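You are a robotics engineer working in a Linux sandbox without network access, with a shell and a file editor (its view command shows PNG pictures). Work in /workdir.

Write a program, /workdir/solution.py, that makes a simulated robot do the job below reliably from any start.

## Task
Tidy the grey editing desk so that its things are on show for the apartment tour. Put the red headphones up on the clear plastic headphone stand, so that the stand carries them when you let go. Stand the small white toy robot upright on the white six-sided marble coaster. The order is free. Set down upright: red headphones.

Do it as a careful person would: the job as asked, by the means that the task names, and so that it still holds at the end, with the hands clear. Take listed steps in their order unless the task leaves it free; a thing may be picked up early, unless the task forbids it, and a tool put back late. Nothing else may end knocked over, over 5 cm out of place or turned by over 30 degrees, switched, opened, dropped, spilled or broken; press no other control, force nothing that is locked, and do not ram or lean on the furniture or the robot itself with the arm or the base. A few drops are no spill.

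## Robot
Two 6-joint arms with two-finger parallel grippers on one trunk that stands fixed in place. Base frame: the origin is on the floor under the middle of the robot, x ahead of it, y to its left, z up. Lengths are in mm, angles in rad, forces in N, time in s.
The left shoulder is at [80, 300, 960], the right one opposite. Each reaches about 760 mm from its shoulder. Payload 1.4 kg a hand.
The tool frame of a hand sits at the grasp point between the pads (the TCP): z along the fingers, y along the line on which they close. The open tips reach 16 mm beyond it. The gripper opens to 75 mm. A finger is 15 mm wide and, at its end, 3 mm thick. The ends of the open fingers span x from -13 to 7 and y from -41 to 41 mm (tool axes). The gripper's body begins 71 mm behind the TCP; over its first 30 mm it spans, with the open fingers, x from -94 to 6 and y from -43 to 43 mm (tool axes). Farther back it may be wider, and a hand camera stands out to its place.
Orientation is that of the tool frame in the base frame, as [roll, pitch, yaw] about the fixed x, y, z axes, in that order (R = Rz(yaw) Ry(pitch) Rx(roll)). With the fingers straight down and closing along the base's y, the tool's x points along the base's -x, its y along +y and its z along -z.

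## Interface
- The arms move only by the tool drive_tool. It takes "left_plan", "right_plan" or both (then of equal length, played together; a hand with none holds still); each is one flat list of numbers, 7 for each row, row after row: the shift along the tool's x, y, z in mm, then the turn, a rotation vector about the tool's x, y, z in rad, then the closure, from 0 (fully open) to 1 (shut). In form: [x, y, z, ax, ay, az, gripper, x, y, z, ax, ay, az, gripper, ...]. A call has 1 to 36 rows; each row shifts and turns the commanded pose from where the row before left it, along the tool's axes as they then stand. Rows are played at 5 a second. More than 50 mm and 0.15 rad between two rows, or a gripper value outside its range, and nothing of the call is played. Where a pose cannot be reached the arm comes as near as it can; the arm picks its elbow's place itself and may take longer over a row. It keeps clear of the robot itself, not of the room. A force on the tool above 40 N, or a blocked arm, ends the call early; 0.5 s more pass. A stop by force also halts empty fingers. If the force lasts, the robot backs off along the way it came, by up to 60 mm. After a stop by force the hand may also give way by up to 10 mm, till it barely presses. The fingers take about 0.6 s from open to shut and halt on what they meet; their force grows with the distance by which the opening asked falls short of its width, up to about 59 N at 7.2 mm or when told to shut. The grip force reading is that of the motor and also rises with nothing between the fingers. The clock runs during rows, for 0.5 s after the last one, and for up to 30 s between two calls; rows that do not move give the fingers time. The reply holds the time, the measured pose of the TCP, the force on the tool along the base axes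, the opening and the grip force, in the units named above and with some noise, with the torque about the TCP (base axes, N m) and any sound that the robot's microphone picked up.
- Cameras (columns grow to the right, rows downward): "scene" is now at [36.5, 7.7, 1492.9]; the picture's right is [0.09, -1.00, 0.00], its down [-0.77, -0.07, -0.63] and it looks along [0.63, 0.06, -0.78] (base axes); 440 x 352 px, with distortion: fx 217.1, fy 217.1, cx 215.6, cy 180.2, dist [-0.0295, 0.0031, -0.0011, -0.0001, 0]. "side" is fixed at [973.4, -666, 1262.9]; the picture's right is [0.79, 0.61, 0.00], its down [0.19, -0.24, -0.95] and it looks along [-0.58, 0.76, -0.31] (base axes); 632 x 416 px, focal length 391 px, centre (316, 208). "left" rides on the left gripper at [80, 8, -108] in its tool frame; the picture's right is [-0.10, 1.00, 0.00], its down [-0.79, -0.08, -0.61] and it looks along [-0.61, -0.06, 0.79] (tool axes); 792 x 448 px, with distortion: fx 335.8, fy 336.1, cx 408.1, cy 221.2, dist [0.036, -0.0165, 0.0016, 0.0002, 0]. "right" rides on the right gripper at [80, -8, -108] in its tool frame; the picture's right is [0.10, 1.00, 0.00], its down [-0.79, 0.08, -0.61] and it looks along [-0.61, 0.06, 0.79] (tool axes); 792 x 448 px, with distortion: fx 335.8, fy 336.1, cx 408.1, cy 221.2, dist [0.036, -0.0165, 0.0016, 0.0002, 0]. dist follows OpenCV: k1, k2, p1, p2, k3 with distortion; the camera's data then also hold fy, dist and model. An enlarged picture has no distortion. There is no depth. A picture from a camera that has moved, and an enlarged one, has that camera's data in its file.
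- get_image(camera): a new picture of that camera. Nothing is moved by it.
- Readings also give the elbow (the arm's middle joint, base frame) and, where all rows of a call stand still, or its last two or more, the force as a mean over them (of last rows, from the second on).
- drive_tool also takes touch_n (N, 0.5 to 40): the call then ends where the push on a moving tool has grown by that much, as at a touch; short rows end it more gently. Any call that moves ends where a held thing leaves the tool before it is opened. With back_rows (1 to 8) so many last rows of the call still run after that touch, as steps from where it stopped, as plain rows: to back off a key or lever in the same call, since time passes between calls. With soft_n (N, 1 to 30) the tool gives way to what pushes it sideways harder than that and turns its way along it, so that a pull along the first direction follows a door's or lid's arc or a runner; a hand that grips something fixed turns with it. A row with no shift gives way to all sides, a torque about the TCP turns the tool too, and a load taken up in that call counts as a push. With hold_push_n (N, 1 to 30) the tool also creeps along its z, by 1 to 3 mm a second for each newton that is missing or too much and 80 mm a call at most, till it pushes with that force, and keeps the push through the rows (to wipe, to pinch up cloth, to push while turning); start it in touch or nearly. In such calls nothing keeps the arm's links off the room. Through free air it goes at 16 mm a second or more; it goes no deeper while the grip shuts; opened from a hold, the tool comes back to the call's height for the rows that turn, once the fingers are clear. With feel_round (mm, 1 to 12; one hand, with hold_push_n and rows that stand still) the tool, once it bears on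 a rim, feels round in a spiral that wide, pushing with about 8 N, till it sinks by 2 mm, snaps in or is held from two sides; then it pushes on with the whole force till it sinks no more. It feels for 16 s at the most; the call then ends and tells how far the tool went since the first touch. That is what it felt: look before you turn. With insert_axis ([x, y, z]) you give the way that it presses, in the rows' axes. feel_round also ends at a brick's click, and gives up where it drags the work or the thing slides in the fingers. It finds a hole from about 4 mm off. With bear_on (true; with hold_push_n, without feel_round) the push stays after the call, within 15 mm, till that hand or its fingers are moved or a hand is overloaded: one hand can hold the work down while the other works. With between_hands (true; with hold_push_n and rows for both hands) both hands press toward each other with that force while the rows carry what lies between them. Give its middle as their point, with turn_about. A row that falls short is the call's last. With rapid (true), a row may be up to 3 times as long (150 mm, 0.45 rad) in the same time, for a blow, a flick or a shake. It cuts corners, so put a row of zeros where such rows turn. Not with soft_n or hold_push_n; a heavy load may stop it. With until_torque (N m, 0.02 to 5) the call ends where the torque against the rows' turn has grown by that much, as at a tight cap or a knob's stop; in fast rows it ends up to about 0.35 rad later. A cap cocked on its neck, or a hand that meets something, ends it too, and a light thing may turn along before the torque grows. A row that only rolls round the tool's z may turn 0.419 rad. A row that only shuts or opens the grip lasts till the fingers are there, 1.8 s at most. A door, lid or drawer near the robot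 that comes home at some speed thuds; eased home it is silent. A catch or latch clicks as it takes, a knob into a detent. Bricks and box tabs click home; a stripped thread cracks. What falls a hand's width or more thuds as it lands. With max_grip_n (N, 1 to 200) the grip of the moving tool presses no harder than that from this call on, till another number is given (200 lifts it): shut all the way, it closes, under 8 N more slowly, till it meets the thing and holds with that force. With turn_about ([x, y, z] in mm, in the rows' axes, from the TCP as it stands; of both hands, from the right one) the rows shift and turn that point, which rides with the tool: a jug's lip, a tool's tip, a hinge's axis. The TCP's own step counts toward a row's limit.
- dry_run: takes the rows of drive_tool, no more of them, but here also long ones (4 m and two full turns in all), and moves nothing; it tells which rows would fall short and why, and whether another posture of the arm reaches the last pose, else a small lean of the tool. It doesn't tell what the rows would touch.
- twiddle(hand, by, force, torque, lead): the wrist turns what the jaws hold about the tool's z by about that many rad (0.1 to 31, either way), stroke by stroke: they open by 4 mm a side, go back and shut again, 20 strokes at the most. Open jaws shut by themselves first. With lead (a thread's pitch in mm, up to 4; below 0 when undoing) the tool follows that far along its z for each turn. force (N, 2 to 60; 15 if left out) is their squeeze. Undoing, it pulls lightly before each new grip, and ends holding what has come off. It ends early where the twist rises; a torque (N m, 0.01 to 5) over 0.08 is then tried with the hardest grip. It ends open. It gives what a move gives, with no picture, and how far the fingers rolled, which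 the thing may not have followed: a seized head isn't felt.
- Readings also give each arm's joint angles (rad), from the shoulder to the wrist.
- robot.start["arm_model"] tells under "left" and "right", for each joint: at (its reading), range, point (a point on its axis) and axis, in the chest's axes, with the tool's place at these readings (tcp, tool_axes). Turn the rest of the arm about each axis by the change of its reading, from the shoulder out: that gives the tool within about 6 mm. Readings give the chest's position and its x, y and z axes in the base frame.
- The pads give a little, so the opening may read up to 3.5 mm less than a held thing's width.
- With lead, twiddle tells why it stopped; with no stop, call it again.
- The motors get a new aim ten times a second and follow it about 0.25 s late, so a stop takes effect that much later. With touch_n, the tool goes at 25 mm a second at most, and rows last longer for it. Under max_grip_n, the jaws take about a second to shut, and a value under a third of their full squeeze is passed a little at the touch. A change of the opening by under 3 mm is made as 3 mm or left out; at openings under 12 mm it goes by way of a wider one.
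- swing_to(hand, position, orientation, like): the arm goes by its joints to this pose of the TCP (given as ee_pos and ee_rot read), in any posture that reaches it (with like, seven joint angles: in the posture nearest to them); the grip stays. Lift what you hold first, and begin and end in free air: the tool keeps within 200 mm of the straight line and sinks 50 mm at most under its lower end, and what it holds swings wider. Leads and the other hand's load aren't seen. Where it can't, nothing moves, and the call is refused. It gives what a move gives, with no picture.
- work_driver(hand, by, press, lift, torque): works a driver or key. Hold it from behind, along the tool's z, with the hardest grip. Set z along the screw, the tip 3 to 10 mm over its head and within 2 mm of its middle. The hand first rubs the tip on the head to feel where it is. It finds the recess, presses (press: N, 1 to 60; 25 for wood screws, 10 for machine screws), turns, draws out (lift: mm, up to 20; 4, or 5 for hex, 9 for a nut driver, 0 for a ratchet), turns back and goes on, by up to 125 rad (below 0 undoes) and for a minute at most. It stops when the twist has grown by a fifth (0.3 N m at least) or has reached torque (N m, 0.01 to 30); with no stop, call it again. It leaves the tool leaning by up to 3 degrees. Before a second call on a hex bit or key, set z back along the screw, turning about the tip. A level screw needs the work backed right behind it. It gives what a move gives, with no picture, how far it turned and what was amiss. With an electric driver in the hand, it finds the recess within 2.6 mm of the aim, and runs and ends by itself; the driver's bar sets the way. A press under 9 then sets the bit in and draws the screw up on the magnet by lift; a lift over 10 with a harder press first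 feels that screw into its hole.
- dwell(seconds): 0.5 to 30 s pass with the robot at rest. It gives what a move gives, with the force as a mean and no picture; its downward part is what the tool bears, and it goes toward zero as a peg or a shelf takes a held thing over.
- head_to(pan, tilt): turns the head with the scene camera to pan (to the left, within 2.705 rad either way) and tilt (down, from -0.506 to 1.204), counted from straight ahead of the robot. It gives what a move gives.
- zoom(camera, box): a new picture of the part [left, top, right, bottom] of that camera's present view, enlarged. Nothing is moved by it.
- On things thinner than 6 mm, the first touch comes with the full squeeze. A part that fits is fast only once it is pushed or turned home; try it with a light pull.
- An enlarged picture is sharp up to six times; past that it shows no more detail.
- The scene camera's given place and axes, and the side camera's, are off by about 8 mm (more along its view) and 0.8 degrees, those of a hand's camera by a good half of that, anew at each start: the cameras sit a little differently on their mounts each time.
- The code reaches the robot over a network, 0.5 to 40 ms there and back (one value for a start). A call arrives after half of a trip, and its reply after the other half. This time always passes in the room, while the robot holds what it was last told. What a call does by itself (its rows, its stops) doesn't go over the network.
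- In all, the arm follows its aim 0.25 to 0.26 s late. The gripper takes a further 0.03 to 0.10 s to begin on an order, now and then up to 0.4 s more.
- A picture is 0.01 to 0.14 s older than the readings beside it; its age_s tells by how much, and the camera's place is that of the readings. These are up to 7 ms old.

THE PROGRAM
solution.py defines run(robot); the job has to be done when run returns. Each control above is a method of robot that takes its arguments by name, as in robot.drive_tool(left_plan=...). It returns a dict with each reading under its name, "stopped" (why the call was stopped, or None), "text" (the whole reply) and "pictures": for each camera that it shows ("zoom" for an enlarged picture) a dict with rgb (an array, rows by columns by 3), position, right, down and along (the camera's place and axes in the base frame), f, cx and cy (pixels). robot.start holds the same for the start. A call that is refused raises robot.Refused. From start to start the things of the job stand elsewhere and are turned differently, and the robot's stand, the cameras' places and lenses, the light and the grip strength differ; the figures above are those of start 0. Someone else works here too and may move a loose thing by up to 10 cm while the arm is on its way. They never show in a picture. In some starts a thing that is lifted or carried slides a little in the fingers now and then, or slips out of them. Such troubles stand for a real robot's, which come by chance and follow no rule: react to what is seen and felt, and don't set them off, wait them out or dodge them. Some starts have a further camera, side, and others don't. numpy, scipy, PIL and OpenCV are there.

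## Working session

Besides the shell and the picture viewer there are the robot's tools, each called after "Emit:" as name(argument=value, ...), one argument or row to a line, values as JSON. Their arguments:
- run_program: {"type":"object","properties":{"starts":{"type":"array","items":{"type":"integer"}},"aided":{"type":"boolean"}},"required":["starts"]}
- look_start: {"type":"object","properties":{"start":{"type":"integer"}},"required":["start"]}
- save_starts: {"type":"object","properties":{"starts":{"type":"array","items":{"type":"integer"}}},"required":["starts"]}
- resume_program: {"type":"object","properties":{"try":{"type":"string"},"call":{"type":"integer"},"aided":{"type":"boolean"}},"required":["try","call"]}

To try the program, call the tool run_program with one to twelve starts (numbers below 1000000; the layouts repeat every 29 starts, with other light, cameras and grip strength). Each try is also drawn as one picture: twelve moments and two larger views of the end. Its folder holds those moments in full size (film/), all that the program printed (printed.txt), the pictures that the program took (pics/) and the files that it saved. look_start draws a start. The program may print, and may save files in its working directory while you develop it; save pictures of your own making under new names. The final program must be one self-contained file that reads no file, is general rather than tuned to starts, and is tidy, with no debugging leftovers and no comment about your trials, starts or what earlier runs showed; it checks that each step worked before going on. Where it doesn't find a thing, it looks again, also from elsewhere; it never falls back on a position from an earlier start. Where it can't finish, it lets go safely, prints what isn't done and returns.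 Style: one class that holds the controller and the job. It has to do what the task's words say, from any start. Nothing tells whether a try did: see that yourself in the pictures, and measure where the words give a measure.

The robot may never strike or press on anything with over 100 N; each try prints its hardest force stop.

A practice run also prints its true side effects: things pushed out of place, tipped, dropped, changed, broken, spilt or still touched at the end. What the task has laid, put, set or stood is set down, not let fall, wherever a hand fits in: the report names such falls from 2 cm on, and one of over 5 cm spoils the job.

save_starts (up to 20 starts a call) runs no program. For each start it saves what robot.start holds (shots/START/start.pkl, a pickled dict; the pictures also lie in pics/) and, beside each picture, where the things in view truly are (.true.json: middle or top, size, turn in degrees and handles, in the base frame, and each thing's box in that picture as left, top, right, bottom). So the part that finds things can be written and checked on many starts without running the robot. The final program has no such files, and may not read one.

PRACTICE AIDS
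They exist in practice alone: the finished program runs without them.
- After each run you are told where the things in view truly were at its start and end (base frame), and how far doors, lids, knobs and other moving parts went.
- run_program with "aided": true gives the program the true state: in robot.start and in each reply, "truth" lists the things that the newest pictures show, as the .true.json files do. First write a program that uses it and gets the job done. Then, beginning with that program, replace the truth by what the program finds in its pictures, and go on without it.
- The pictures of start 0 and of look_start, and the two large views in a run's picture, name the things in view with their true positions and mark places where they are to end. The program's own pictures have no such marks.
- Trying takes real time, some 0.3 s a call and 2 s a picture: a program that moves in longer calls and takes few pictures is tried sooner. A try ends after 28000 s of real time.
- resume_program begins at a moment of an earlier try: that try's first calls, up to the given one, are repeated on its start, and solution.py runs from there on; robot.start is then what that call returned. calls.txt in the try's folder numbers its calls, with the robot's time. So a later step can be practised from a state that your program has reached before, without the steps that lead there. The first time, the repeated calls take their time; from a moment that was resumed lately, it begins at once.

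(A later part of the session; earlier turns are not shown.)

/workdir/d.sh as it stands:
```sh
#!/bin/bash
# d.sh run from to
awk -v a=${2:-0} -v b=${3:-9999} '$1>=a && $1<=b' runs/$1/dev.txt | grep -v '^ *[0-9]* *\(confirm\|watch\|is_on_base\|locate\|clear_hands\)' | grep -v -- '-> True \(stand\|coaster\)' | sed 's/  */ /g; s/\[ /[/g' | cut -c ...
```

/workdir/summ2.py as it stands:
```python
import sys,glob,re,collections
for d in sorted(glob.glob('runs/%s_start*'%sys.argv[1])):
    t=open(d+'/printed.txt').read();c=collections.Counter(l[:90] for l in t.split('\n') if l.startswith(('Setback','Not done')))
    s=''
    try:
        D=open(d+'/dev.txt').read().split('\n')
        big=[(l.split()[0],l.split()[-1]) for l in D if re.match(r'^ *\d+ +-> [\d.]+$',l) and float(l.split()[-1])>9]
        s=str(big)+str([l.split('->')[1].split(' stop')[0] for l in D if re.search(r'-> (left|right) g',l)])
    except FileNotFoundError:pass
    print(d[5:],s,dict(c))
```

Emit:
run_program(
  starts=[2,6,7,11,12,15,16,17,18,20,21,23],
  aided=true,
)

```text
start 2: the program ran to its end; ended at 91 s after 98 calls; force stops 0; side effects: none; picture: runs/013_start2/film.png
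truly, at the start (base frame, mm): red headphones middle [425.0, 28.0, 794.0], turned 45.0 degrees; headphone stand middle [751.0, -223.0, 880.0], turned -1.0 degrees; toy robot middle [674.0, 172.0, 917.0], turned -93.0 degrees; marble coaster middle [648.0, -78.0, 765.0], turned 26.0 degrees; wide video plug middle [273.0, 416.0, 764.0], turned -148.0 degrees; left monitor power button middle [562.0, 442.0, 936.0], slid to -0.0 (shut 0.0, open 2.0); charging cable middle [580.0, 306.0, 763.0]; left monitor middle [356.0, 580.0, 935.0], turned -26.0 degrees; left monitor screen middle [347.0, 563.0, 1080.0], turned to -0.0 degrees (shut -2.0, open 18.0); right desk drawer middle [560.0, -45.0, 683.0], slid to 0.0 (shut 0.0, open 180.0); right monitor middle [744.0, 192.0, 935.0], turned -66.0 degrees; right monitor screen middle [726.0, 186.0, 1080.0], turned to -0.0 degrees (shut -2.0, open 18.0); left white drawer middle [192.0, 637.0, 792.0], slid to 0.0 (shut 0.0, open 180.0); card reader middle [192.0, 656.0, 868.0], turned -57.0 degrees; printer power button middle [794.0, -391.0, 777.0], slid to -0.0 (shut 0.0, open 2.0); right white drawer middle [759.0, 70.0, 792.0], slid to 0.0 (shut 0.0, open 180.0)
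truly, at the end (base frame, mm): red headphones middle [754.0, -226.0, 904.0], turned 82.0 degrees; headphone stand middle [751.0, -223.0, 880.0], turned -1.0 degrees; toy robot middle [648.0, -75.0, 819.0], turned -122.0 degrees; marble coaster middle [648.0, -78.0, 765.0], turned 26.0 degrees; wide video plug middle [273.0, 416.0, 764.0], turned -148.0 degrees; left monitor screen middle [347.0, 563.0, 1080.0], turned to -0.0 degrees (shut -2.0, open 18.0); memory stick middle [208.0, 530.0, 864.0], turned -41.0 degrees; left monitor middle [356.0, 580.0, 935.0], turned -26.0 degrees; charging cable middle [580.0, 306.0, 763.0]; card reader middle [192.0, 656.0, 868.0], turned -57.0 degrees; left white drawer middle [192.0, 637.0, 792.0], slid to 0.0 (shut 0.0, open 180.0); right monitor screen middle [726.0, 186.0, 1080.0], turned to -0.1 degrees (shut -2.0, open 18.0); right desk drawer middle [560.0, -45.0, 683.0], slid to 0.0 (shut 0.0, open 180.0)
truly, parts that move: left monitor power button slides from 0 (shut) to 2 (open) mm: -0 at the start, -0 to -0 on the way, -0 at the end; left monitor screen turns from -2 (shut) to 18 (open) degrees: -0 at the start, -0 to -0 on the way, -0 at the end; right desk drawer slides from 0 (shut) to 180 (open) mm: 0 at the start, 0 to 0 on the way, 0 at the end; right monitor screen turns from -2 (shut) to 18 (open) degrees: -0 at the start, -0.1 to -0 on the way, -0.1 at the end; left white drawer slides from 0 (shut) to 180 (open) mm: 0 at the start, 0 to 0 on the way, 0 at the end; printer power button slides from 0 (shut) to 2 (open) mm: -0 at the start, -0 to -0 on the way, -0 at the end; right white drawer slides from 0 (shut) to 180 (open) mm: 0 at the start, 0 to 0 on the way, 0 at the end; right monitor power button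 slides from 0 (shut) to 2 (open) mm: -0 at the start, -0 to -0 on the way, -0 at the end
Done: the headphones on the stand.
Done: the toy on the coaster.
calls 98 cpu 17

start 6: the program ran to its end; ended at 95 s after 105 calls; force stops 0; side effects: none; picture: runs/013_start6/film.png
truly, at the start (base frame, mm): red headphones middle [425.0, 28.0, 794.0], turned 45.0 degrees; headphone stand middle [690.0, -279.0, 880.0], turned -18.0 degrees; toy robot middle [674.0, 172.0, 917.0], turned -93.0 degrees; marble coaster middle [643.0, -89.0, 765.0], turned 140.0 degrees; wide video plug middle [273.0, 416.0, 764.0], turned -148.0 degrees; charging cable middle [580.0, 306.0, 763.0]; left monitor middle [356.0, 580.0, 935.0], turned -26.0 degrees; memory stick middle [208.0, 530.0, 864.0], turned -41.0 degrees; left monitor screen middle [347.0, 563.0, 1080.0], turned to -0.0 degrees (shut -2.0, open 18.0); right desk drawer middle [560.0, -45.0, 683.0], slid to 0.0 (shut 0.0, open 180.0); right monitor middle [744.0, 192.0, 935.0], turned -66.0 degrees; right monitor screen middle [726.0, 186.0, 1080.0], turned to -0.0 degrees (shut -2.0, open 18.0); left white drawer middle [192.0, 637.0, 792.0], slid to 0.0 (shut 0.0, open 180.0); right white drawer middle [759.0, 70.0, 792.0], slid to 0.0 (shut 0.0, open 180.0)
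truly, at the end (base frame, mm): red headphones middle [692.0, -279.0, 904.0], turned 101.0 degrees; headphone stand middle [690.0, -279.0, 880.0], turned -18.0 degrees; toy robot middle [649.0, -89.0, 819.0], turned -119.0 degrees; marble coaster middle [643.0, -89.0, 765.0], turned 140.0 degrees; wide video plug middle [273.0, 416.0, 764.0], turned -148.0 degrees; left monitor screen middle [347.0, 563.0, 1080.0], turned to -0.0 degrees (shut -2.0, open 18.0); memory stick middle [208.0, 530.0, 864.0], turned -41.0 degrees; left monitor middle [356.0, 580.0, 935.0], turned -26.0 degrees; charging cable middle [580.0, 306.0, 763.0]; card reader middle [192.0, 656.0, 868.0], turned -57.0 degrees; left white drawer middle [192.0, 637.0, 792.0], slid to 0.0 (shut 0.0, open 180.0); right desk drawer middle [560.0, -45.0, 683.0], slid to 0.0 (shut 0.0, open 180.0); right monitor screen middle [726.0, 186.0, 1080.0], turned to -0.1 degrees (shut -2.0, open 18.0); right monitor middle [744.0, 192.0, 935.0], turned -66.0 degrees
truly, parts that move: left monitor screen turns from -2 (shut) to 18 (open) degrees: -0 at the start, -0 to -0 on the way, -0 at the end; right desk drawer slides from 0 (shut) to 180 (open) mm: 0 at the start, 0 to 0 on the way, 0 at the end; right monitor screen turns from -2 (shut) to 18 (open) degrees: -0 at the start, -0.1 to -0 on the way, -0.1 at the end; left white drawer slides from 0 (shut) to 180 (open) mm: 0 at the start, 0 to 0 on the way, 0 at the end; right white drawer slides from 0 (shut) to 180 (open) mm: 0 at the start, 0 to 0 on the way, 0 at the end; left monitor power button slides from 0 (shut) to 2 (open) mm: -0 at the start, -0 to -0 on the way, -0 at the end; right monitor power button slides from 0 (shut) to 2 (open) mm: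 -0 at the start, -0 to -0 on the way, -0 at the end; printer print button slides from 0 (shut) to 2 (open) mm: -0 at the start, -0 to -0 on the way, -0 at the end
Done: the headphones on the stand.
Done: the toy on the coaster.
calls 105 cpu 19

start 7: the program ran to its end; ended at 102 s after 103 calls; force stops 0; side effects: none; picture: runs/013_start7/film.png
truly, at the start (base frame, mm): red headphones middle [425.0, 28.0, 794.0], turned 45.0 degrees; headphone stand middle [734.0, -180.0, 880.0], turned -131.0 degrees; toy robot middle [674.0, 172.0, 917.0], turned -93.0 degrees; marble coaster middle [571.0, -121.0, 765.0], turned -101.0 degrees; wide video plug middle [273.0, 416.0, 764.0], turned -148.0 degrees; left monitor middle [356.0, 580.0, 935.0], turned -26.0 degrees; memory stick middle [208.0, 530.0, 864.0], turned -41.0 degrees; left monitor screen middle [347.0, 563.0, 1080.0], turned to -0.0 degrees (shut -2.0, open 18.0); right desk drawer middle [560.0, -45.0, 683.0], slid to 0.0 (shut 0.0, open 180.0); right monitor middle [744.0, 192.0, 935.0], turned -66.0 degrees; right monitor screen middle [726.0, 186.0, 1080.0], turned to -0.0 degrees (shut -2.0, open 18.0); left white drawer middle [192.0, 637.0, 792.0], slid to 0.0 (shut 0.0, open 180.0); card reader middle [192.0, 656.0, 868.0], turned -57.0 degrees; plug adapter middle [122.0, 631.0, 863.0], turned -20.0 degrees; right white drawer middle [759.0, 70.0, 792.0], slid to 0.0 (shut 0.0, open 180.0)
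truly, at the end (base frame, mm): red headphones middle [733.0, -181.0, 904.0], turned 119.0 degrees; headphone stand middle [734.0, -180.0, 880.0], turned -131.0 degrees; toy robot middle [579.0, -123.0, 819.0], turned -131.0 degrees; marble coaster middle [571.0, -121.0, 765.0], turned -100.0 degrees; wide video plug middle [273.0, 416.0, 764.0], turned -148.0 degrees; left monitor screen middle [347.0, 563.0, 1080.0], turned to -0.0 degrees (shut -2.0, open 18.0); memory stick middle [208.0, 530.0, 864.0], turned -41.0 degrees; left monitor middle [356.0, 580.0, 935.0], turned -26.0 degrees; charging cable middle [580.0, 306.0, 763.0]; card reader middle [192.0, 656.0, 868.0], turned -57.0 degrees; left white drawer middle [192.0, 637.0, 792.0], slid to 0.0 (shut 0.0, open 180.0); plug adapter middle [122.0, 631.0, 863.0], turned -20.0 degrees; right monitor screen middle [726.0, 186.0, 1080.0], turned to -0.1 degrees (shut -2.0, open 18.0); right desk drawer middle [560.0, -45.0, 683.0], slid to 0.0 (shut 0.0, open 180.0)
truly, parts that move: left monitor screen turns from -2 (shut) to 18 (open) degrees: -0 at the start, -0 to -0 on the way, -0 at the end; right desk drawer slides from 0 (shut) to 180 (open) mm: 0 at the start, 0 to 0 on the way, 0 at the end; right monitor screen turns from -2 (shut) to 18 (open) degrees: -0 at the start, -0.1 to -0 on the way, -0.1 at the end; left white drawer slides from 0 (shut) to 180 (open) mm: 0 at the start, 0 to 0 on the way, 0 at the end; right white drawer slides from 0 (shut) to 180 (open) mm: 0 at the start, 0 to 0 on the way, 0 at the end; left monitor power button slides from 0 (shut) to 2 (open) mm: -0 at the start, -0 to -0 on the way, -0 at the end; right monitor power button slides from 0 (shut) to 2 (open) mm: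 -0 at the start, -0 to -0 on the way, -0 at the end; printer print button slides from 0 (shut) to 2 (open) mm: -0 at the start, -0 to -0 on the way, -0 at the end
Done: the headphones on the stand.
Done: the toy on the coaster.
calls 103 cpu 24

start 11: the program ran to its end; ended at 96 s after 98 calls; force stops 0; side effects: none; picture: runs/013_start11/film.png
truly, at the start (base frame, mm): red headphones middle [460.0, 63.0, 794.0], turned 45.0 degrees; headphone stand middle [744.0, -250.0, 880.0], turned 101.0 degrees; toy robot middle [709.0, 207.0, 917.0], turned -93.0 degrees; marble coaster middle [619.0, -107.0, 765.0], turned -34.0 degrees; wide video plug middle [308.0, 451.0, 764.0], turned -148.0 degrees; charging cable middle [616.0, 341.0, 763.0]; memory stick middle [244.0, 565.0, 864.0], turned -41.0 degrees; left monitor middle [392.0, 615.0, 935.0], turned -26.0 degrees; left monitor screen middle [383.0, 599.0, 1080.0], turned to -0.0 degrees (shut -2.0, open 18.0); left desk drawer middle [139.0, 447.0, 683.0], slid to 0.0 (shut 0.0, open 300.0); right monitor middle [779.0, 228.0, 935.0], turned -66.0 degrees; right desk drawer middle [595.0, -9.0, 683.0], slid to 0.0 (shut 0.0, open 180.0); right monitor screen middle [762.0, 221.0, 1080.0], turned to -0.0 degrees (shut -2.0, open 18.0); left white drawer middle [228.0, 672.0, 792.0], slid to 0.0 (shut 0.0, open 180.0); card reader middle [228.0, 692.0, 868.0], turned -57.0 degrees; printer print button middle [805.0, -380.0, 777.0], slid to -0.0 (shut 0.0, open 2.0)
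truly, at the end (base frame, mm): red headphones middle [742.0, -251.0, 906.0], turned 81.0 degrees; headphone stand middle [744.0, -251.0, 880.0], turned 101.0 degrees; toy robot middle [619.0, -107.0, 819.0], turned -119.0 degrees; marble coaster middle [619.0, -107.0, 765.0], turned -34.0 degrees; wide video plug middle [308.0, 451.0, 764.0], turned -148.0 degrees; memory stick middle [244.0, 565.0, 864.0], turned -41.0 degrees; left monitor screen middle [383.0, 599.0, 1080.0], turned to -0.0 degrees (shut -2.0, open 18.0); left monitor middle [392.0, 615.0, 935.0], turned -26.0 degrees; charging cable middle [616.0, 341.0, 763.0]; left desk drawer middle [139.0, 447.0, 683.0], slid to 0.0 (shut 0.0, open 300.0); left white drawer middle [228.0, 672.0, 792.0], slid to 0.0 (shut 0.0, open 180.0)
truly, parts that move: left monitor screen turns from -2 (shut) to 18 (open) degrees: -0 at the start, -0 to -0 on the way, -0 at the end; left desk drawer slides from 0 (shut) to 300 (open) mm: 0 at the start, 0 to 0 on the way, 0 at the end; right desk drawer slides from 0 (shut) to 180 (open) mm: 0 at the start, 0 to 0 on the way, 0 at the end; right monitor screen turns from -2 (shut) to 18 (open) degrees: -0 at the start, -0.1 to -0 on the way, -0.1 at the end; left white drawer slides from 0 (shut) to 180 (open) mm: 0 at the start, 0 to 0 on the way, 0 at the end; printer print button slides from 0 (shut) to 2 (open) mm: -0 at the start, -0 to -0 on the way, -0 at the end; printer power button slides from 0 (shut) to 2 (open) mm: -0 at the start, -0 to -0 on the way, -0 at the end; left monitor power button slides from 0 (shut) to 2 (open) mm: -0 at the start, -0 to -0 on the way, -0 at the end
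Done: the headphones on the stand.
Done: the toy on the coaster.
calls 98 cpu 24

start 12: the program ran to its end; ended at 95 s after 102 calls; force stops 0; side effects: none; picture: runs/013_start12/film.png
truly, at the start (base frame, mm): red headphones middle [425.0, 28.0, 794.0], turned 45.0 degrees; headphone stand middle [757.0, -217.0, 880.0], turned -36.0 degrees; toy robot middle [674.0, 172.0, 917.0], turned -93.0 degrees; marble coaster middle [571.0, -125.0, 765.0], turned -7.0 degrees; wide video plug middle [273.0, 416.0, 764.0], turned -148.0 degrees; left monitor middle [356.0, 580.0, 935.0], turned -26.0 degrees; memory stick middle [208.0, 530.0, 864.0], turned -41.0 degrees; left monitor screen middle [347.0, 563.0, 1080.0], turned to -0.0 degrees (shut -2.0, open 18.0); right desk drawer middle [560.0, -45.0, 683.0], slid to 0.0 (shut 0.0, open 180.0); right monitor middle [744.0, 192.0, 935.0], turned -66.0 degrees; left desk drawer middle [104.0, 411.0, 683.0], slid to 0.0 (shut 0.0, open 300.0); right monitor screen middle [726.0, 186.0, 1080.0], turned to -0.0 degrees (shut -2.0, open 18.0); left white drawer middle [192.0, 637.0, 792.0], slid to 0.0 (shut 0.0, open 180.0); card reader middle [192.0, 656.0, 868.0], turned -57.0 degrees; printer power button middle [794.0, -391.0, 777.0], slid to -0.0 (shut 0.0, open 2.0); plug adapter middle [122.0, 631.0, 863.0], turned -20.0 degrees
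truly, at the end (base frame, mm): red headphones middle [757.0, -217.0, 906.0], turned 95.0 degrees; headphone stand middle [757.0, -217.0, 880.0], turned -36.0 degrees; toy robot middle [580.0, -124.0, 819.0], turned -131.0 degrees; marble coaster middle [571.0, -125.0, 765.0], turned -7.0 degrees; wide video plug middle [273.0, 416.0, 764.0], turned -148.0 degrees; left monitor screen middle [347.0, 563.0, 1080.0], turned to -0.0 degrees (shut -2.0, open 18.0); memory stick middle [208.0, 530.0, 864.0], turned -41.0 degrees; left monitor middle [356.0, 580.0, 935.0], turned -26.0 degrees; charging cable middle [580.0, 306.0, 763.0]; card reader middle [192.0, 656.0, 868.0], turned -57.0 degrees; left white drawer middle [192.0, 637.0, 792.0], slid to 0.0 (shut 0.0, open 180.0); right monitor screen middle [726.0, 186.0, 1080.0], turned to -0.1 degrees (shut -2.0, open 18.0); right desk drawer middle [560.0, -45.0, 683.0], slid to 0.0 (shut 0.0, open 180.0); right monitor middle [744.0, 192.0, 935.0], turned -66.0 degrees
truly, parts that move: left monitor screen turns from -2 (shut) to 18 (open) degrees: -0 at the start, -0 to -0 on the way, -0 at the end; right desk drawer slides from 0 (shut) to 180 (open) mm: 0 at the start, 0 to 0 on the way, 0 at the end; left desk drawer slides from 0 (shut) to 300 (open) mm: 0 at the start, 0 to 0 on the way, 0 at the end; right monitor screen turns from -2 (shut) to 18 (open) degrees: -0 at the start, -0.1 to -0 on the way, -0.1 at the end; left white drawer slides from 0 (shut) to 180 (open) mm: 0 at the start, 0 to 0 on the way, 0 at the end; printer power button slides from 0 (shut) to 2 (open) mm: -0 at the start, -0 to -0 on the way, -0 at the end; left monitor power button slides from 0 (shut) to 2 (open) mm: -0 at the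 start, -0 to -0 on the way, -0 at the end; right white drawer slides from 0 (shut) to 180 (open) mm: 0 at the start, 0 to 0 on the way, 0 at the end
Done: the headphones on the stand.
Done: the toy on the coaster.
calls 102 cpu 19

start 15: the program ran to its end; ended at 97 s after 102 calls; force stops 0; side effects: none; picture: runs/013_start15/film.png
truly, at the start (base frame, mm): red headphones middle [460.0, 63.0, 794.0], turned 45.0 degrees; headphone stand middle [733.0, -235.0, 880.0], turned 45.0 degrees; toy robot middle [709.0, 207.0, 917.0], turned -93.0 degrees; marble coaster middle [652.0, -95.0, 765.0], turned -134.0 degrees; wide video plug middle [308.0, 451.0, 764.0], turned -148.0 degrees; charging cable middle [616.0, 341.0, 763.0]; memory stick middle [244.0, 565.0, 864.0], turned -41.0 degrees; left monitor middle [392.0, 615.0, 935.0], turned -26.0 degrees; left monitor screen middle [383.0, 599.0, 1080.0], turned to -0.0 degrees (shut -2.0, open 18.0); left desk drawer middle [139.0, 447.0, 683.0], slid to 0.0 (shut 0.0, open 300.0); right monitor middle [779.0, 228.0, 935.0], turned -66.0 degrees; right desk drawer middle [595.0, -9.0, 683.0], slid to 0.0 (shut 0.0, open 180.0); left white drawer middle [228.0, 672.0, 792.0], slid to 0.0 (shut 0.0, open 180.0); right monitor screen middle [762.0, 221.0, 1080.0], turned to -0.0 degrees (shut -2.0, open 18.0); card reader middle [228.0, 692.0, 868.0], turned -57.0 degrees; printer print button middle [805.0, -380.0, 777.0], slid to -0.0 (shut 0.0, open 2.0)
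truly, at the end (base frame, mm): red headphones middle [734.0, -235.0, 905.0], turned 84.0 degrees; headphone stand middle [733.0, -235.0, 880.0], turned 45.0 degrees; toy robot middle [654.0, -92.0, 819.0], turned -122.0 degrees; marble coaster middle [652.0, -95.0, 765.0], turned -134.0 degrees; wide video plug middle [308.0, 451.0, 764.0], turned -148.0 degrees; memory stick middle [244.0, 565.0, 864.0], turned -41.0 degrees; left monitor screen middle [383.0, 599.0, 1080.0], turned to -0.0 degrees (shut -2.0, open 18.0); left monitor middle [392.0, 615.0, 935.0], turned -26.0 degrees; charging cable middle [616.0, 341.0, 763.0]; left desk drawer middle [139.0, 447.0, 683.0], slid to 0.0 (shut 0.0, open 300.0); card reader middle [228.0, 692.0, 868.0], turned -57.0 degrees; left white drawer middle [228.0, 672.0, 792.0], slid to 0.0 (shut 0.0, open 180.0)
truly, parts that move: left monitor screen turns from -2 (shut) to 18 (open) degrees: -0 at the start, -0 to -0 on the way, -0 at the end; left desk drawer slides from 0 (shut) to 300 (open) mm: 0 at the start, 0 to 0 on the way, 0 at the end; right desk drawer slides from 0 (shut) to 180 (open) mm: 0 at the start, 0 to 0 on the way, 0 at the end; left white drawer slides from 0 (shut) to 180 (open) mm: 0 at the start, 0 to 0 on the way, 0 at the end; right monitor screen turns from -2 (shut) to 18 (open) degrees: -0 at the start, -0.1 to -0 on the way, -0.1 at the end; printer print button slides from 0 (shut) to 2 (open) mm: -0 at the start, -0 to -0 on the way, -0 at the end; left monitor power button slides from 0 (shut) to 2 (open) mm: -0 at the start, -0 to -0 on the way, -0 at the end; right white drawer slides from 0 (shut) to 180 (open) mm: 0 at the start, 0 to 0 on the way, 0 at the end
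Done: the headphones on the stand.
Done: the toy on the coaster.
calls 102 cpu 24

start 16: the program ran to its end; ended at 96 s after 102 calls; force stops 0; side effects: none; picture: runs/013_start16/film.png
truly, at the start (base frame, mm): red headphones middle [425.0, 28.0, 794.0], turned 45.0 degrees; headphone stand middle [754.0, -190.0, 880.0], turned 141.0 degrees; toy robot middle [674.0, 172.0, 917.0], turned -93.0 degrees; marble coaster middle [626.0, -66.0, 765.0], turned -58.0 degrees; video cable middle [390.0, 434.0, 763.0]; wide video plug middle [273.0, 416.0, 764.0], turned -148.0 degrees; left monitor middle [356.0, 580.0, 935.0], turned -26.0 degrees; memory stick middle [208.0, 530.0, 864.0], turned -41.0 degrees; left monitor screen middle [347.0, 563.0, 1080.0], turned to -0.0 degrees (shut -2.0, open 18.0); right desk drawer middle [560.0, -45.0, 683.0], slid to 0.0 (shut 0.0, open 180.0); right monitor middle [744.0, 192.0, 935.0], turned -66.0 degrees; left desk drawer middle [104.0, 411.0, 683.0], slid to 0.0 (shut 0.0, open 300.0); right monitor screen middle [726.0, 186.0, 1080.0], turned to -0.0 degrees (shut -2.0, open 18.0); left white drawer middle [192.0, 637.0, 792.0], slid to 0.0 (shut 0.0, open 180.0); card reader middle [192.0, 656.0, 868.0], turned -57.0 degrees; plug adapter middle [122.0, 631.0, 863.0], turned -20.0 degrees
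truly, at the end (base frame, mm): red headphones middle [754.0, -189.0, 905.0], turned 100.0 degrees; headphone stand middle [754.0, -190.0, 880.0], turned 141.0 degrees; toy robot middle [632.0, -69.0, 819.0], turned -121.0 degrees; marble coaster middle [626.0, -66.0, 765.0], turned -58.0 degrees; wide video plug middle [273.0, 416.0, 764.0], turned -148.0 degrees; video cable middle [390.0, 434.0, 763.0]; left monitor screen middle [347.0, 563.0, 1080.0], turned to -0.0 degrees (shut -2.0, open 18.0); memory stick middle [208.0, 530.0, 864.0], turned -41.0 degrees; left monitor middle [356.0, 580.0, 935.0], turned -26.0 degrees; charging cable middle [580.0, 306.0, 763.0]; card reader middle [192.0, 656.0, 868.0], turned -57.0 degrees; left desk drawer middle [104.0, 411.0, 683.0], slid to 0.0 (shut 0.0, open 300.0); left white drawer middle [192.0, 637.0, 792.0], slid to 0.0 (shut 0.0, open 180.0); right monitor screen middle [726.0, 186.0, 1080.0], turned to -0.1 degrees (shut -2.0, open 18.0); right desk drawer middle [560.0, -45.0, 683.0], slid to 0.0 (shut 0.0, open 180.0); right monitor middle [744.0, 192.0, 935.0], turned -66.0 degrees
truly, parts that move: left monitor screen turns from -2 (shut) to 18 (open) degrees: -0 at the start, -0 to -0 on the way, -0 at the end; right desk drawer slides from 0 (shut) to 180 (open) mm: 0 at the start, 0 to 0 on the way, 0 at the end; left desk drawer slides from 0 (shut) to 300 (open) mm: 0 at the start, 0 to 0 on the way, 0 at the end; right monitor screen turns from -2 (shut) to 18 (open) degrees: -0 at the start, -0.1 to -0 on the way, -0.1 at the end; left white drawer slides from 0 (shut) to 180 (open) mm: 0 at the start, 0 to 0 on the way, 0 at the end; left monitor power button slides from 0 (shut) to 2 (open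) mm: -0 at the start, -0 to -0 on the way, -0 at the end; right white drawer slides from 0 (shut) to 180 (open) mm: 0 at the start, 0 to 0 on the way, 0 at the end; right monitor power button slides from 0 (shut) to 2 (open) mm: -0 at the start, -0 to -0 on the way, -0 at the end
Done: the headphones on the stand.
Done: the toy on the coaster.
calls 102 cpu 21

start 17: the program ran to its end; ended at 92 s after 97 calls; force stops 0; side effects: none; picture: runs/013_start17/film.png
truly, at the start (base frame, mm): red headphones middle [460.0, -7.0, 794.0], turned 45.0 degrees; headphone stand middle [754.0, -236.0, 880.0], turned 27.0 degrees; toy robot middle [709.0, 136.0, 917.0], turned -93.0 degrees; marble coaster middle [581.0, -183.0, 765.0], turned 127.0 degrees; wide video plug middle [378.0, 397.0, 764.0], turned 144.0 degrees; video cable middle [426.0, 398.0, 763.0]; power adapter middle [507.0, 313.0, 771.0], turned 125.0 degrees; wide video plug middle [308.0, 380.0, 764.0], turned -148.0 degrees; left monitor middle [392.0, 544.0, 935.0], turned -26.0 degrees; memory stick middle [244.0, 495.0, 864.0], turned -41.0 degrees; charging cable middle [616.0, 270.0, 763.0]; left monitor screen middle [383.0, 528.0, 1080.0], turned to -0.0 degrees (shut -2.0, open 18.0); left desk drawer middle [139.0, 376.0, 683.0], slid to 0.0 (shut 0.0, open 300.0); left white drawer middle [228.0, 601.0, 792.0], slid to 0.0 (shut 0.0, open 180.0); right desk drawer middle [595.0, -80.0, 683.0], slid to 0.0 (shut 0.0, open 180.0); card reader middle [228.0, 621.0, 868.0], turned -57.0 degrees
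truly, at the end (base frame, mm): red headphones middle [755.0, -236.0, 904.0], turned 94.0 degrees; headphone stand middle [754.0, -236.0, 880.0], turned 27.0 degrees; toy robot middle [585.0, -181.0, 819.0], turned -133.0 degrees; marble coaster middle [581.0, -183.0, 765.0], turned 127.0 degrees; wide video plug middle [308.0, 380.0, 764.0], turned -148.0 degrees; memory stick middle [244.0, 495.0, 864.0], turned -41.0 degrees; wide video plug middle [378.0, 397.0, 764.0], turned 144.0 degrees; left monitor screen middle [383.0, 528.0, 1080.0], turned to -0.0 degrees (shut -2.0, open 18.0); video cable middle [426.0, 398.0, 763.0]; left monitor middle [392.0, 544.0, 935.0], turned -26.0 degrees; power adapter middle [507.0, 313.0, 771.0], turned 125.0 degrees; card reader middle [228.0, 621.0, 868.0], turned -57.0 degrees; left white drawer middle [228.0, 601.0, 792.0], slid to 0.0 (shut 0.0, open 180.0); left desk drawer middle [139.0, 376.0, 683.0], slid to 0.0 (shut 0.0, open 300.0); charging cable middle [616.0, 270.0, 763.0]; right desk drawer middle [595.0, -80.0, 683.0], slid to 0.0 (shut 0.0, open 180.0)
truly, parts that move: left monitor screen turns from -2 (shut) to 18 (open) degrees: -0 at the start, -0 to -0 on the way, -0 at the end; left desk drawer slides from 0 (shut) to 300 (open) mm: 0 at the start, 0 to 0 on the way, 0 at the end; left white drawer slides from 0 (shut) to 180 (open) mm: 0 at the start, 0 to 0 on the way, 0 at the end; right desk drawer slides from 0 (shut) to 180 (open) mm: 0 at the start, 0 to 0 on the way, 0 at the end; left monitor power button slides from 0 (shut) to 2 (open) mm: -0 at the start, -0 to -0 on the way, -0 at the end; right monitor power button slides from 0 (shut) to 2 (open) mm: -0 at the start, -0 to -0 on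 the way, -0 at the end; right white drawer slides from 0 (shut) to 180 (open) mm: 0 at the start, 0 to 0 on the way, 0 at the end; printer power button slides from 0 (shut) to 2 (open) mm: -0 at the start, -0 to -0 on the way, -0 at the end
Done: the headphones on the stand.
Done: the toy on the coaster.
calls 97 cpu 18

start 18: the program ran to its end; ended at 90 s after 96 calls; force stops 0; side effects: none; picture: runs/013_start18/film.png
truly, at the start (base frame, mm): red headphones middle [425.0, 28.0, 794.0], turned 45.0 degrees; headphone stand middle [692.0, -216.0, 880.0], turned -22.0 degrees; toy robot middle [674.0, 172.0, 917.0], turned -93.0 degrees; marble coaster middle [588.0, -102.0, 765.0], turned -127.0 degrees; wide video plug middle [273.0, 416.0, 764.0], turned -148.0 degrees; left monitor middle [356.0, 580.0, 935.0], turned -26.0 degrees; memory stick middle [208.0, 530.0, 864.0], turned -41.0 degrees; left monitor screen middle [347.0, 563.0, 1080.0], turned to -0.0 degrees (shut -2.0, open 18.0); right desk drawer middle [560.0, -45.0, 683.0], slid to 0.0 (shut 0.0, open 180.0); right monitor middle [744.0, 192.0, 935.0], turned -66.0 degrees; right monitor screen middle [726.0, 186.0, 1080.0], turned to -0.0 degrees (shut -2.0, open 18.0); left white drawer middle [192.0, 637.0, 792.0], slid to 0.0 (shut 0.0, open 180.0); card reader middle [192.0, 656.0, 868.0], turned -57.0 degrees; right white drawer middle [759.0, 70.0, 792.0], slid to 0.0 (shut 0.0, open 180.0)
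truly, at the end (base frame, mm): red headphones middle [687.0, -213.0, 904.0], turned 64.0 degrees; headphone stand middle [692.0, -216.0, 880.0], turned -22.0 degrees; toy robot middle [595.0, -102.0, 819.0], turned -128.0 degrees; marble coaster middle [588.0, -102.0, 765.0], turned -127.0 degrees; wide video plug middle [273.0, 416.0, 764.0], turned -148.0 degrees; video cable middle [390.0, 434.0, 763.0]; left monitor screen middle [347.0, 563.0, 1080.0], turned to -0.0 degrees (shut -2.0, open 18.0); memory stick middle [208.0, 530.0, 864.0], turned -41.0 degrees; left monitor middle [356.0, 580.0, 935.0], turned -26.0 degrees; charging cable middle [580.0, 306.0, 763.0]; card reader middle [192.0, 656.0, 868.0], turned -57.0 degrees; left white drawer middle [192.0, 637.0, 792.0], slid to 0.0 (shut 0.0, open 180.0); right monitor screen middle [726.0, 186.0, 1080.0], turned to -0.1 degrees (shut -2.0, open 18.0); right desk drawer middle [560.0, -45.0, 683.0], slid to 0.0 (shut 0.0, open 180.0)
truly, parts that move: left monitor screen turns from -2 (shut) to 18 (open) degrees: -0 at the start, -0 to -0 on the way, -0 at the end; right desk drawer slides from 0 (shut) to 180 (open) mm: 0 at the start, 0 to 0 on the way, 0 at the end; right monitor screen turns from -2 (shut) to 18 (open) degrees: -0 at the start, -0.1 to -0 on the way, -0.1 at the end; left white drawer slides from 0 (shut) to 180 (open) mm: 0 at the start, 0 to 0 on the way, 0 at the end; right white drawer slides from 0 (shut) to 180 (open) mm: 0 at the start, 0 to 0 on the way, 0 at the end; left monitor power button slides from 0 (shut) to 2 (open) mm: -0 at the start, -0 to -0 on the way, -0 at the end; right monitor power button slides from 0 (shut) to 2 (open) mm: -0 at the start, -0 to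 -0 on the way, -0 at the end; printer print button slides from 0 (shut) to 2 (open) mm: -0 at the start, -0 to -0 on the way, -0 at the end
Done: the headphones on the stand.
Done: the toy on the coaster.
calls 96 cpu 19

start 20: the program ran to its end; ended at 96 s after 107 calls; force stops 0; side effects: none; picture: runs/013_start20/film.png
truly, at the start (base frame, mm): red headphones middle [460.0, -7.0, 794.0], turned 45.0 degrees; headphone stand middle [797.0, -272.0, 880.0], turned -171.0 degrees; toy robot middle [709.0, 136.0, 917.0], turned -93.0 degrees; marble coaster middle [640.0, -185.0, 765.0], turned 124.0 degrees; video cable middle [426.0, 398.0, 763.0]; wide video plug middle [308.0, 380.0, 764.0], turned -148.0 degrees; left monitor middle [392.0, 544.0, 935.0], turned -26.0 degrees; memory stick middle [244.0, 495.0, 864.0], turned -41.0 degrees; charging cable middle [616.0, 270.0, 763.0]; left monitor screen middle [383.0, 528.0, 1080.0], turned to -0.0 degrees (shut -2.0, open 18.0); left desk drawer middle [139.0, 376.0, 683.0], slid to 0.0 (shut 0.0, open 300.0); left white drawer middle [228.0, 601.0, 792.0], slid to 0.0 (shut 0.0, open 180.0); right desk drawer middle [595.0, -80.0, 683.0], slid to 0.0 (shut 0.0, open 180.0); card reader middle [228.0, 621.0, 868.0], turned -57.0 degrees; right monitor middle [779.0, 157.0, 935.0], turned -66.0 degrees; right monitor screen middle [762.0, 150.0, 1080.0], turned to -0.0 degrees (shut -2.0, open 18.0)
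truly, at the end (base frame, mm): red headphones middle [795.0, -272.0, 904.0], turned 87.0 degrees; headphone stand middle [797.0, -272.0, 880.0], turned -171.0 degrees; toy robot middle [634.0, -174.0, 819.0], turned -128.0 degrees; marble coaster middle [640.0, -185.0, 765.0], turned 124.0 degrees; memory stick middle [244.0, 495.0, 864.0], turned -41.0 degrees; wide video plug middle [308.0, 380.0, 764.0], turned -148.0 degrees; left monitor screen middle [383.0, 528.0, 1080.0], turned to -0.0 degrees (shut -2.0, open 18.0); left monitor middle [392.0, 544.0, 935.0], turned -26.0 degrees; video cable middle [426.0, 398.0, 763.0]; card reader middle [228.0, 621.0, 868.0], turned -57.0 degrees; left white drawer middle [228.0, 601.0, 792.0], slid to 0.0 (shut 0.0, open 180.0); left desk drawer middle [139.0, 376.0, 683.0], slid to 0.0 (shut 0.0, open 300.0); charging cable middle [616.0, 270.0, 763.0]; right desk drawer middle [595.0, -80.0, 683.0], slid to 0.0 (shut 0.0, open 180.0)
truly, parts that move: left monitor screen turns from -2 (shut) to 18 (open) degrees: -0 at the start, -0 to -0 on the way, -0 at the end; left desk drawer slides from 0 (shut) to 300 (open) mm: 0 at the start, 0 to 0 on the way, 0 at the end; left white drawer slides from 0 (shut) to 180 (open) mm: 0 at the start, 0 to 0 on the way, 0 at the end; right desk drawer slides from 0 (shut) to 180 (open) mm: 0 at the start, 0 to 0 on the way, 0 at the end; right monitor screen turns from -2 (shut) to 18 (open) degrees: -0 at the start, -0.1 to -0 on the way, -0.1 at the end; left monitor power button slides from 0 (shut) to 2 (open) mm: -0 at the start, -0 to -0 on the way, -0 at the end; right white drawer slides from 0 (shut) to 180 (open) mm: 0 at the start, 0 to 0 on the way, 0 at the end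; right monitor power button slides from 0 (shut) to 2 (open) mm: -0 at the start, -0 to -0 on the way, -0 at the end
Done: the headphones on the stand.
Done: the toy on the coaster.
calls 107 cpu 19

start 21: the program ran to its end; ended at 89 s after 98 calls; force stops 0; side effects: none; picture: runs/013_start21/film.png
truly, at the start (base frame, mm): red headphones middle [460.0, -7.0, 794.0], turned 45.0 degrees; headphone stand middle [717.0, -287.0, 880.0], turned 172.0 degrees; toy robot middle [709.0, 136.0, 917.0], turned -93.0 degrees; marble coaster middle [581.0, -151.0, 765.0], turned -107.0 degrees; wide video plug middle [308.0, 380.0, 764.0], turned -148.0 degrees; left monitor middle [392.0, 544.0, 935.0], turned -26.0 degrees; memory stick middle [244.0, 495.0, 864.0], turned -41.0 degrees; charging cable middle [616.0, 270.0, 763.0]; left monitor screen middle [383.0, 528.0, 1080.0], turned to -0.0 degrees (shut -2.0, open 18.0); left desk drawer middle [139.0, 376.0, 683.0], slid to 0.0 (shut 0.0, open 300.0); left white drawer middle [228.0, 601.0, 792.0], slid to 0.0 (shut 0.0, open 180.0); right desk drawer middle [595.0, -80.0, 683.0], slid to 0.0 (shut 0.0, open 180.0); card reader middle [228.0, 621.0, 868.0], turned -57.0 degrees; right monitor middle [779.0, 157.0, 935.0], turned -66.0 degrees; right monitor screen middle [762.0, 150.0, 1080.0], turned to -0.0 degrees (shut -2.0, open 18.0)
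truly, at the end (base frame, mm): red headphones middle [717.0, -288.0, 904.0], turned 77.0 degrees; headphone stand middle [717.0, -287.0, 880.0], turned 172.0 degrees; toy robot middle [583.0, -148.0, 819.0], turned -131.0 degrees; marble coaster middle [581.0, -151.0, 765.0], turned -107.0 degrees; wide video plug middle [308.0, 380.0, 764.0], turned -148.0 degrees; memory stick middle [244.0, 495.0, 864.0], turned -41.0 degrees; left monitor screen middle [383.0, 528.0, 1080.0], turned to -0.0 degrees (shut -2.0, open 18.0); left monitor middle [392.0, 544.0, 935.0], turned -26.0 degrees; card reader middle [228.0, 621.0, 868.0], turned -57.0 degrees; left white drawer middle [228.0, 601.0, 792.0], slid to 0.0 (shut 0.0, open 180.0); left desk drawer middle [139.0, 376.0, 683.0], slid to 0.0 (shut 0.0, open 300.0); charging cable middle [616.0, 270.0, 763.0]; right desk drawer middle [595.0, -80.0, 683.0], slid to 0.0 (shut 0.0, open 180.0)
truly, parts that move: left monitor screen turns from -2 (shut) to 18 (open) degrees: -0 at the start, -0 to -0 on the way, -0 at the end; left desk drawer slides from 0 (shut) to 300 (open) mm: 0 at the start, 0 to 0 on the way, 0 at the end; left white drawer slides from 0 (shut) to 180 (open) mm: 0 at the start, 0 to 0 on the way, 0 at the end; right desk drawer slides from 0 (shut) to 180 (open) mm: 0 at the start, 0 to 0 on the way, 0 at the end; right monitor screen turns from -2 (shut) to 18 (open) degrees: -0 at the start, -0.1 to -0 on the way, -0.1 at the end; left monitor power button slides from 0 (shut) to 2 (open) mm: -0 at the start, -0 to -0 on the way, -0 at the end; right white drawer slides from 0 (shut) to 180 (open) mm: 0 at the start, 0 to 0 on the way, 0 at the end; right monitor power button slides from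 0 (shut) to 2 (open) mm: -0 at the start, -0 to -0 on the way, -0 at the end
Done: the headphones on the stand.
Done: the toy on the coaster.
calls 98 cpu 18

start 23: the program ran to its end; ended at 96 s after 96 calls; force stops 0; side effects: none; picture: runs/013_start23/film.png
truly, at the start (base frame, mm): red headphones middle [460.0, 63.0, 794.0], turned 45.0 degrees; headphone stand middle [720.0, -284.0, 880.0], turned 45.0 degrees; toy robot middle [709.0, 207.0, 917.0], turned -93.0 degrees; marble coaster middle [676.0, -27.0, 765.0], turned 159.0 degrees; video cable middle [426.0, 469.0, 763.0]; wide video plug middle [308.0, 451.0, 764.0], turned -148.0 degrees; memory stick middle [244.0, 565.0, 864.0], turned -41.0 degrees; left monitor middle [392.0, 615.0, 935.0], turned -26.0 degrees; left monitor screen middle [383.0, 599.0, 1080.0], turned to -0.0 degrees (shut -2.0, open 18.0); left desk drawer middle [139.0, 447.0, 683.0], slid to 0.0 (shut 0.0, open 300.0); right monitor middle [779.0, 228.0, 935.0], turned -66.0 degrees; right desk drawer middle [595.0, -9.0, 683.0], slid to 0.0 (shut 0.0, open 180.0); right monitor screen middle [762.0, 221.0, 1080.0], turned to -0.0 degrees (shut -2.0, open 18.0); left white drawer middle [228.0, 672.0, 792.0], slid to 0.0 (shut 0.0, open 180.0); card reader middle [228.0, 692.0, 868.0], turned -57.0 degrees; plug adapter middle [157.0, 666.0, 863.0], turned -20.0 degrees
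truly, at the end (base frame, mm): red headphones middle [719.0, -283.0, 905.0], turned 83.0 degrees; headphone stand middle [720.0, -284.0, 880.0], turned 45.0 degrees; toy robot middle [685.0, -27.0, 819.0], turned -108.0 degrees; marble coaster middle [676.0, -27.0, 765.0], turned 159.0 degrees; wide video plug middle [308.0, 451.0, 764.0], turned -148.0 degrees; video cable middle [426.0, 469.0, 763.0]; memory stick middle [244.0, 565.0, 864.0], turned -41.0 degrees; left monitor screen middle [383.0, 599.0, 1080.0], turned to -0.0 degrees (shut -2.0, open 18.0); left monitor middle [392.0, 615.0, 935.0], turned -26.0 degrees; charging cable middle [616.0, 341.0, 763.0]; left desk drawer middle [139.0, 447.0, 683.0], slid to 0.0 (shut 0.0, open 300.0); card reader middle [228.0, 692.0, 868.0], turned -57.0 degrees; left white drawer middle [228.0, 672.0, 792.0], slid to 0.0 (shut 0.0, open 180.0)
truly, parts that move: left monitor screen turns from -2 (shut) to 18 (open) degrees: -0 at the start, -0 to -0 on the way, -0 at the end; left desk drawer slides from 0 (shut) to 300 (open) mm: 0 at the start, 0 to 0 on the way, 0 at the end; right desk drawer slides from 0 (shut) to 180 (open) mm: 0 at the start, 0 to 0 on the way, 0 at the end; right monitor screen turns from -2 (shut) to 18 (open) degrees: -0 at the start, -0.1 to -0 on the way, -0.1 at the end; left white drawer slides from 0 (shut) to 180 (open) mm: 0 at the start, 0 to 0 on the way, 0 at the end; left monitor power button slides from 0 (shut) to 2 (open) mm: -0 at the start, -0 to -0 on the way, -0 at the end; right white drawer slides from 0 (shut) to 180 (open) mm: 0 at the start, 0 to 0 on the way, 0 at the end; right monitor power button slides from 0 (shut) to 2 (open) mm: -0 at the start, -0 to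 -0 on the way, -0 at the end
Done: the headphones on the stand.
Done: the toy on the coaster.
calls 96 cpu 24
```

```bash
cd /workdir && python summ2.py 013; ./d.sh 013_start18 20 56 150 | grep -v '\-> [0-9.]*$' | cut -c1-170
```

```text
013_start11 [('24', '9.8')][' right g0', ' left g0'] {}
013_start12 [][' right g0', ' left g0'] {}
013_start15 [('27', '13.8')][' right g3', ' left g2'] {}
013_start16 [('25', '12.1')][' right g0', ' left g0'] {}
013_start17 [('25', '15.4')][' right g3', ' left g2'] {}
013_start18 [('24', '17.8')][' right g0', ' left g0'] {}
013_start2 [('28', '12.2')][' right g3', ' left g0'] {}
013_start20 [('81', '12.2'), ('84', '12.3')][' right g3', ' left g4'] {}
013_start21 [][' right g0', ' left g0'] {}
013_start23 [('25', '14.8')][' right g3', ' left g0'] {}
013_start6 [('24', '11.3'), ('26', '11.3')][' right g0', ' left g0'] {}
013_start7 [('28', '11.5')][' right g0', ' left g0'] {}
 20 drive right 4 t=21 [400.7 -46.1 785.9] F [0.1, -0.5, 1.9] gap 75.0 
 21 drive right 4 t=23 [400.7 -45.2 785.9] F [3.1, 1.3, 1.8] gap 31.3 
 21 draw_clear
 22 drive right 4 t=24 [393.4 -53.7 795. ] F [0.0, -0.3, -4.4] gap 31.3 load [411.4 41.3 799.8] yaw 49 tilt 100.9 TRUE [420. 18. 796.] yaw 42 tilt 100
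 23 drive right 3 t=25 [402.1 -51. 814.3] F [-3.4, -2.1, -4.8] gap 31.1 load [419.5 44. 820.1] yaw 49 tilt 99.8 TRUE [429. 20. 815.] yaw 42 tilt 97 
 23 carry
 24 search headphones 17 0.75 [423. 42. 818.] yaw 41 tilt 98.3 TRUE [429. 20. 815.] yaw 42 tilt 97 0.4s
 24 search stand 18 0.68 [688.8 -191.9 880.3] yaw 157 tilt 0.2 TRUE [692. -216. 880.] yaw -22 tilt 0 0.1s
 24 search stand 0 0.00 None TRUE [692. -216. 880.] yaw -22 tilt 0 0.0s
 25 drive right 8 t=28 [493.7 -131. 884.9] F [-1.3, 0.7, -3.7] gap 31.1 load [506.2 -38. 867.8] yaw 49 tilt 66.2 TRUE [510. -57. 868.] yaw 49 tilt 65 
 26 search headphones 17 0.74 [505.3 -34.2 870.6] yaw 49 tilt 65.3 TRUE [510. -57. 868.] yaw 49 tilt 65 0.4s
 26 search stand 18 0.19 [714. -183.2 880.2] yaw 41 tilt 0.1 TRUE [692. -216. 880.] yaw -22 tilt 0 0.1s
 26 search stand 0 0.00 None TRUE [692. -216. 880.] yaw -22 tilt 0 0.0s
 26 -> False stand [688.4 -191.8 880.4] yaw 157 tilt 0.2 TRUE [692. -216. 880.] yaw -22 tilt 0
 27 drive right 8 t=31 [543.1 -185.6 940.6] F [6.5, 3.2, -2.2] gap 31.1 load [557.5 -97.5 898.9] yaw 59 tilt 31.6 TRUE [564. -122. 902.] yaw 59 tilt 3
 28 search headphones 17 0.69 [559.7 -98.8 904.9] yaw 59 tilt 32.0 TRUE [564. -122. 902.] yaw 59 tilt 31 0.4s
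 28 search stand 18 0.49 [688.1 -191.7 880.2] yaw 158 tilt 0.2 TRUE [692. -216. 880.] yaw -22 tilt 0 0.1s
 28 search stand 0 0.00 None TRUE [692. -216. 880.] yaw -22 tilt 0 0.0s
 28 -> False stand [688.4 -191.8 880.4] yaw 157 tilt 0.2 TRUE [692. -216. 880.] yaw -22 tilt 0
 29 drive right 8 t=34 [563.3 -211.6 995.2] F [-0.1, 0.2, 1.7] gap 30.6 load [595.9 -138.7 943.2] yaw 64 tilt 1.2 TRUE [603. -166. 949.] yaw 61 tilt 3
 30 search headphones 17 0.63 [602. -141.6 948.7] yaw 61 tilt 2.3 TRUE [603. -166. 949.] yaw 61 tilt 3 0.3s
 30 search stand 18 0.44 [688.3 -191.7 880.3] yaw 159 tilt 0.1 TRUE [692. -216. 880.] yaw -22 tilt 0 0.1s
 30 search stand 0 0.00 None TRUE [692. -216. 880.] yaw -22 tilt 0 0.0s
 30 -> False stand [688.4 -191.8 880.4] yaw 157 tilt 0.2 TRUE [692. -216. 880.] yaw -22 tilt 0
 30 -> [688.4 -191.8 905.4] yaw 64 tilt 0.0
 30 hang
 31 drive right 5 t=36 [588.1 -232.9 976.5] F [-4.8, -2.0, -1.6] gap 30.6 load [621.4 -161.6 927.9] yaw 64 tilt 0.4 TRUE [621. -185. 928.] yaw 64 tilt
 32 search headphones 17 0.67 [621.5 -161. 926.8] yaw 64 tilt 0.4 TRUE [621. -185. 928.] yaw 64 tilt 0 0.4s
 32 search stand 18 0.59 [687.6 -191.8 880.6] yaw 158 tilt 0.3 TRUE [692. -216. 880.] yaw -22 tilt 0 0.1s
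 32 search stand 0 0.00 None TRUE [692. -216. 880.] yaw -22 tilt 0 0.0s
 33 drive right 4 t=38 [613.7 -243.6 984.2] F [-5.3, -0.6, -1.9] gap 30.6 load [647.6 -171.6 935. ] yaw 64 tilt 0.5 TRUE [647. -196. 937.] yaw 64 tilt
 34 search headphones 17 0.68 [647.2 -171.3 935.5] yaw 64 tilt 0.5 TRUE [647. -196. 937.] yaw 64 tilt 1 0.3s
 34 search stand 18 0.53 [687.7 -191.2 880.2] yaw 159 tilt 0.2 TRUE [692. -216. 880.] yaw -22 tilt 0 0.1s
 34 search stand 0 0.00 None TRUE [692. -216. 880.] yaw -22 tilt 0 0.0s
 34 -> False stand [687.7 -191.7 880.6] yaw 158 tilt 0.2 TRUE [692. -216. 880.] yaw -22 tilt 0
 35 drive right 3 t=39 [632.1 -252.8 982. ] F [-5.8, -1.3, -1.9] gap 30.6 load [665.8 -180.6 933.2] yaw 64 tilt 0.4 TRUE [666. -205. 934.] yaw 64 tilt
 36 search headphones 17 0.68 [665.9 -180.7 933.2] yaw 63 tilt 0.3 TRUE [666. -205. 934.] yaw 64 tilt 1 0.3s
 36 search stand 18 0.65 [687.6 -191. 880.2] yaw 158 tilt 0.4 TRUE [692. -216. 880.] yaw -22 tilt 0 0.1s
 36 search stand 0 0.00 None TRUE [692. -216. 880.] yaw -22 tilt 0 0.0s
 37 drive right 2 t=40 [644. -256.9 980.8] F [-5.5, -0.3, -2.2] gap 30.6 load [677.2 -184.8 931.4] yaw 64 tilt 0.2 TRUE [677. -209. 933.] yaw 64 tilt 
 38 search headphones 17 0.66 [676.8 -184.9 931.7] yaw 64 tilt 0.2 TRUE [677. -209. 933.] yaw 64 tilt 1 0.3s
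 38 search stand 18 0.69 [687.7 -191. 880.1] yaw 158 tilt 0.3 TRUE [692. -216. 880.] yaw -22 tilt 0 0.1s
 38 search stand 0 0.00 None TRUE [692. -216. 880.] yaw -22 tilt 0 0.0s
 39 drive right 2 t=42 [651.4 -261.6 982.8] F [-5.2, -0.6, -2.9] gap 30.6 load [684.2 -189.6 933.7] yaw 64 tilt 0.2 TRUE [684. -214. 935.] yaw 64 tilt
 40 search headphones 17 0.65 [684.7 -189.5 933.1] yaw 64 tilt 0.2 TRUE [684. -214. 935.] yaw 64 tilt 1 0.3s
 40 lower 905.4362660185419
 41 drive right 1 t=43 [651.9 -261.6 975.3] F [-4.6, -1.4, -1.3] gap 30.6 load [684.6 -189.7 924.9] yaw 64 tilt 0.8 TRUE [684. -214. 926.] yaw 64 tilt
 42 drive right 1 t=44 [652.6 -261.4 973. ] F [-0.5, 0.5, -0.1] gap 30.6 load [685.6 -189.4 922.9] yaw 64 tilt 0.5 TRUE [685. -214. 924.] yaw 64 tilt 
 43 drive right 1 t=44 [653.5 -260.9 966.5] F [1.0, 0.2, 0.1] gap 30.6 load [686.5 -188.9 916.4] yaw 64 tilt 0.5 TRUE [686. -214. 918.] yaw 64 tilt 0 
 44 drive right 1 t=45 [654.2 -261. 961.6] F [-2.5, -0.2, 1.6] gap 30.6 load [687.4 -189. 911.7] yaw 64 tilt 0.3 TRUE [687. -214. 913.] yaw 64 tilt 1 
 45 drive right 1 t=46 [653.7 -260.8 955.6] F [0.1, 1.3, 0.0] gap 30.6 load [686.8 -188.8 905.6] yaw 64 tilt 0.5 TRUE [687. -214. 907.] yaw 64 tilt 1 
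 46 drive right 1 t=47 [654.3 -260.9 951.9] F [0.2, 0.0, -0.1] gap 30.6 load [687.6 -188.7 902.3] yaw 64 tilt 0.1 TRUE [688. -214. 904.] yaw 64 tilt 1
 47 drive right 1 t=47 [655.2 -260.7 951.2] F [0.9, 0.4, 0.6] gap 30.6 load [689.3 -188.4 902.3] yaw 64 tilt 0.9 TRUE [690. -213. 904.] yaw 64 tilt 2 
 48 search headphones 17 0.67 [689.9 -188.8 902.1] yaw 63 tilt 0.9 TRUE [690. -213. 904.] yaw 64 tilt 2 0.4s
 48 search stand 18 0.66 [687.6 -191.1 880.1] yaw 158 tilt 0.3 TRUE [692. -216. 880.] yaw -22 tilt 0 0.1s
 48 search stand 0 0.00 None TRUE [692. -216. 880.] yaw -22 tilt 0 0.0s
 48 -> True off [1. 1.5 -3. ]
 48 let_go
 49 drive right 4 t=49 [657. -260.2 959.3] F [0.6, 0.6, 0.1] gap 55.7 
 50 drive right 7 t=51 [589.9 -229.6 952.5] F [7.8, 2.6, -4.4] gap 55.7 
 50 survey headphones
 50 travel right
 51 drive right 13 t=54 [334.2 -271.2 968.1] F [-3.8, 1.5, -4.1] gap 74.5 
 54 -> True headphones [681.5 -187.8 906.8] yaw 64 tilt 0.4 TRUE [687. -213. 904.] yaw 64 tilt 0
 55 search toy 24 0.76 [667.8 196.9 916. ] yaw -92 tilt 2.1 TRUE [674. 172. 917.] yaw -93 tilt 0 0.2s
 55 -> True toy [667.8 196.9 916.1] yaw -92 tilt 2.1 TRUE [674. 172. 917.] yaw -93 tilt 0
 55 -> True off [-5.8 3.3 1.2]
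 55 survey toy
```

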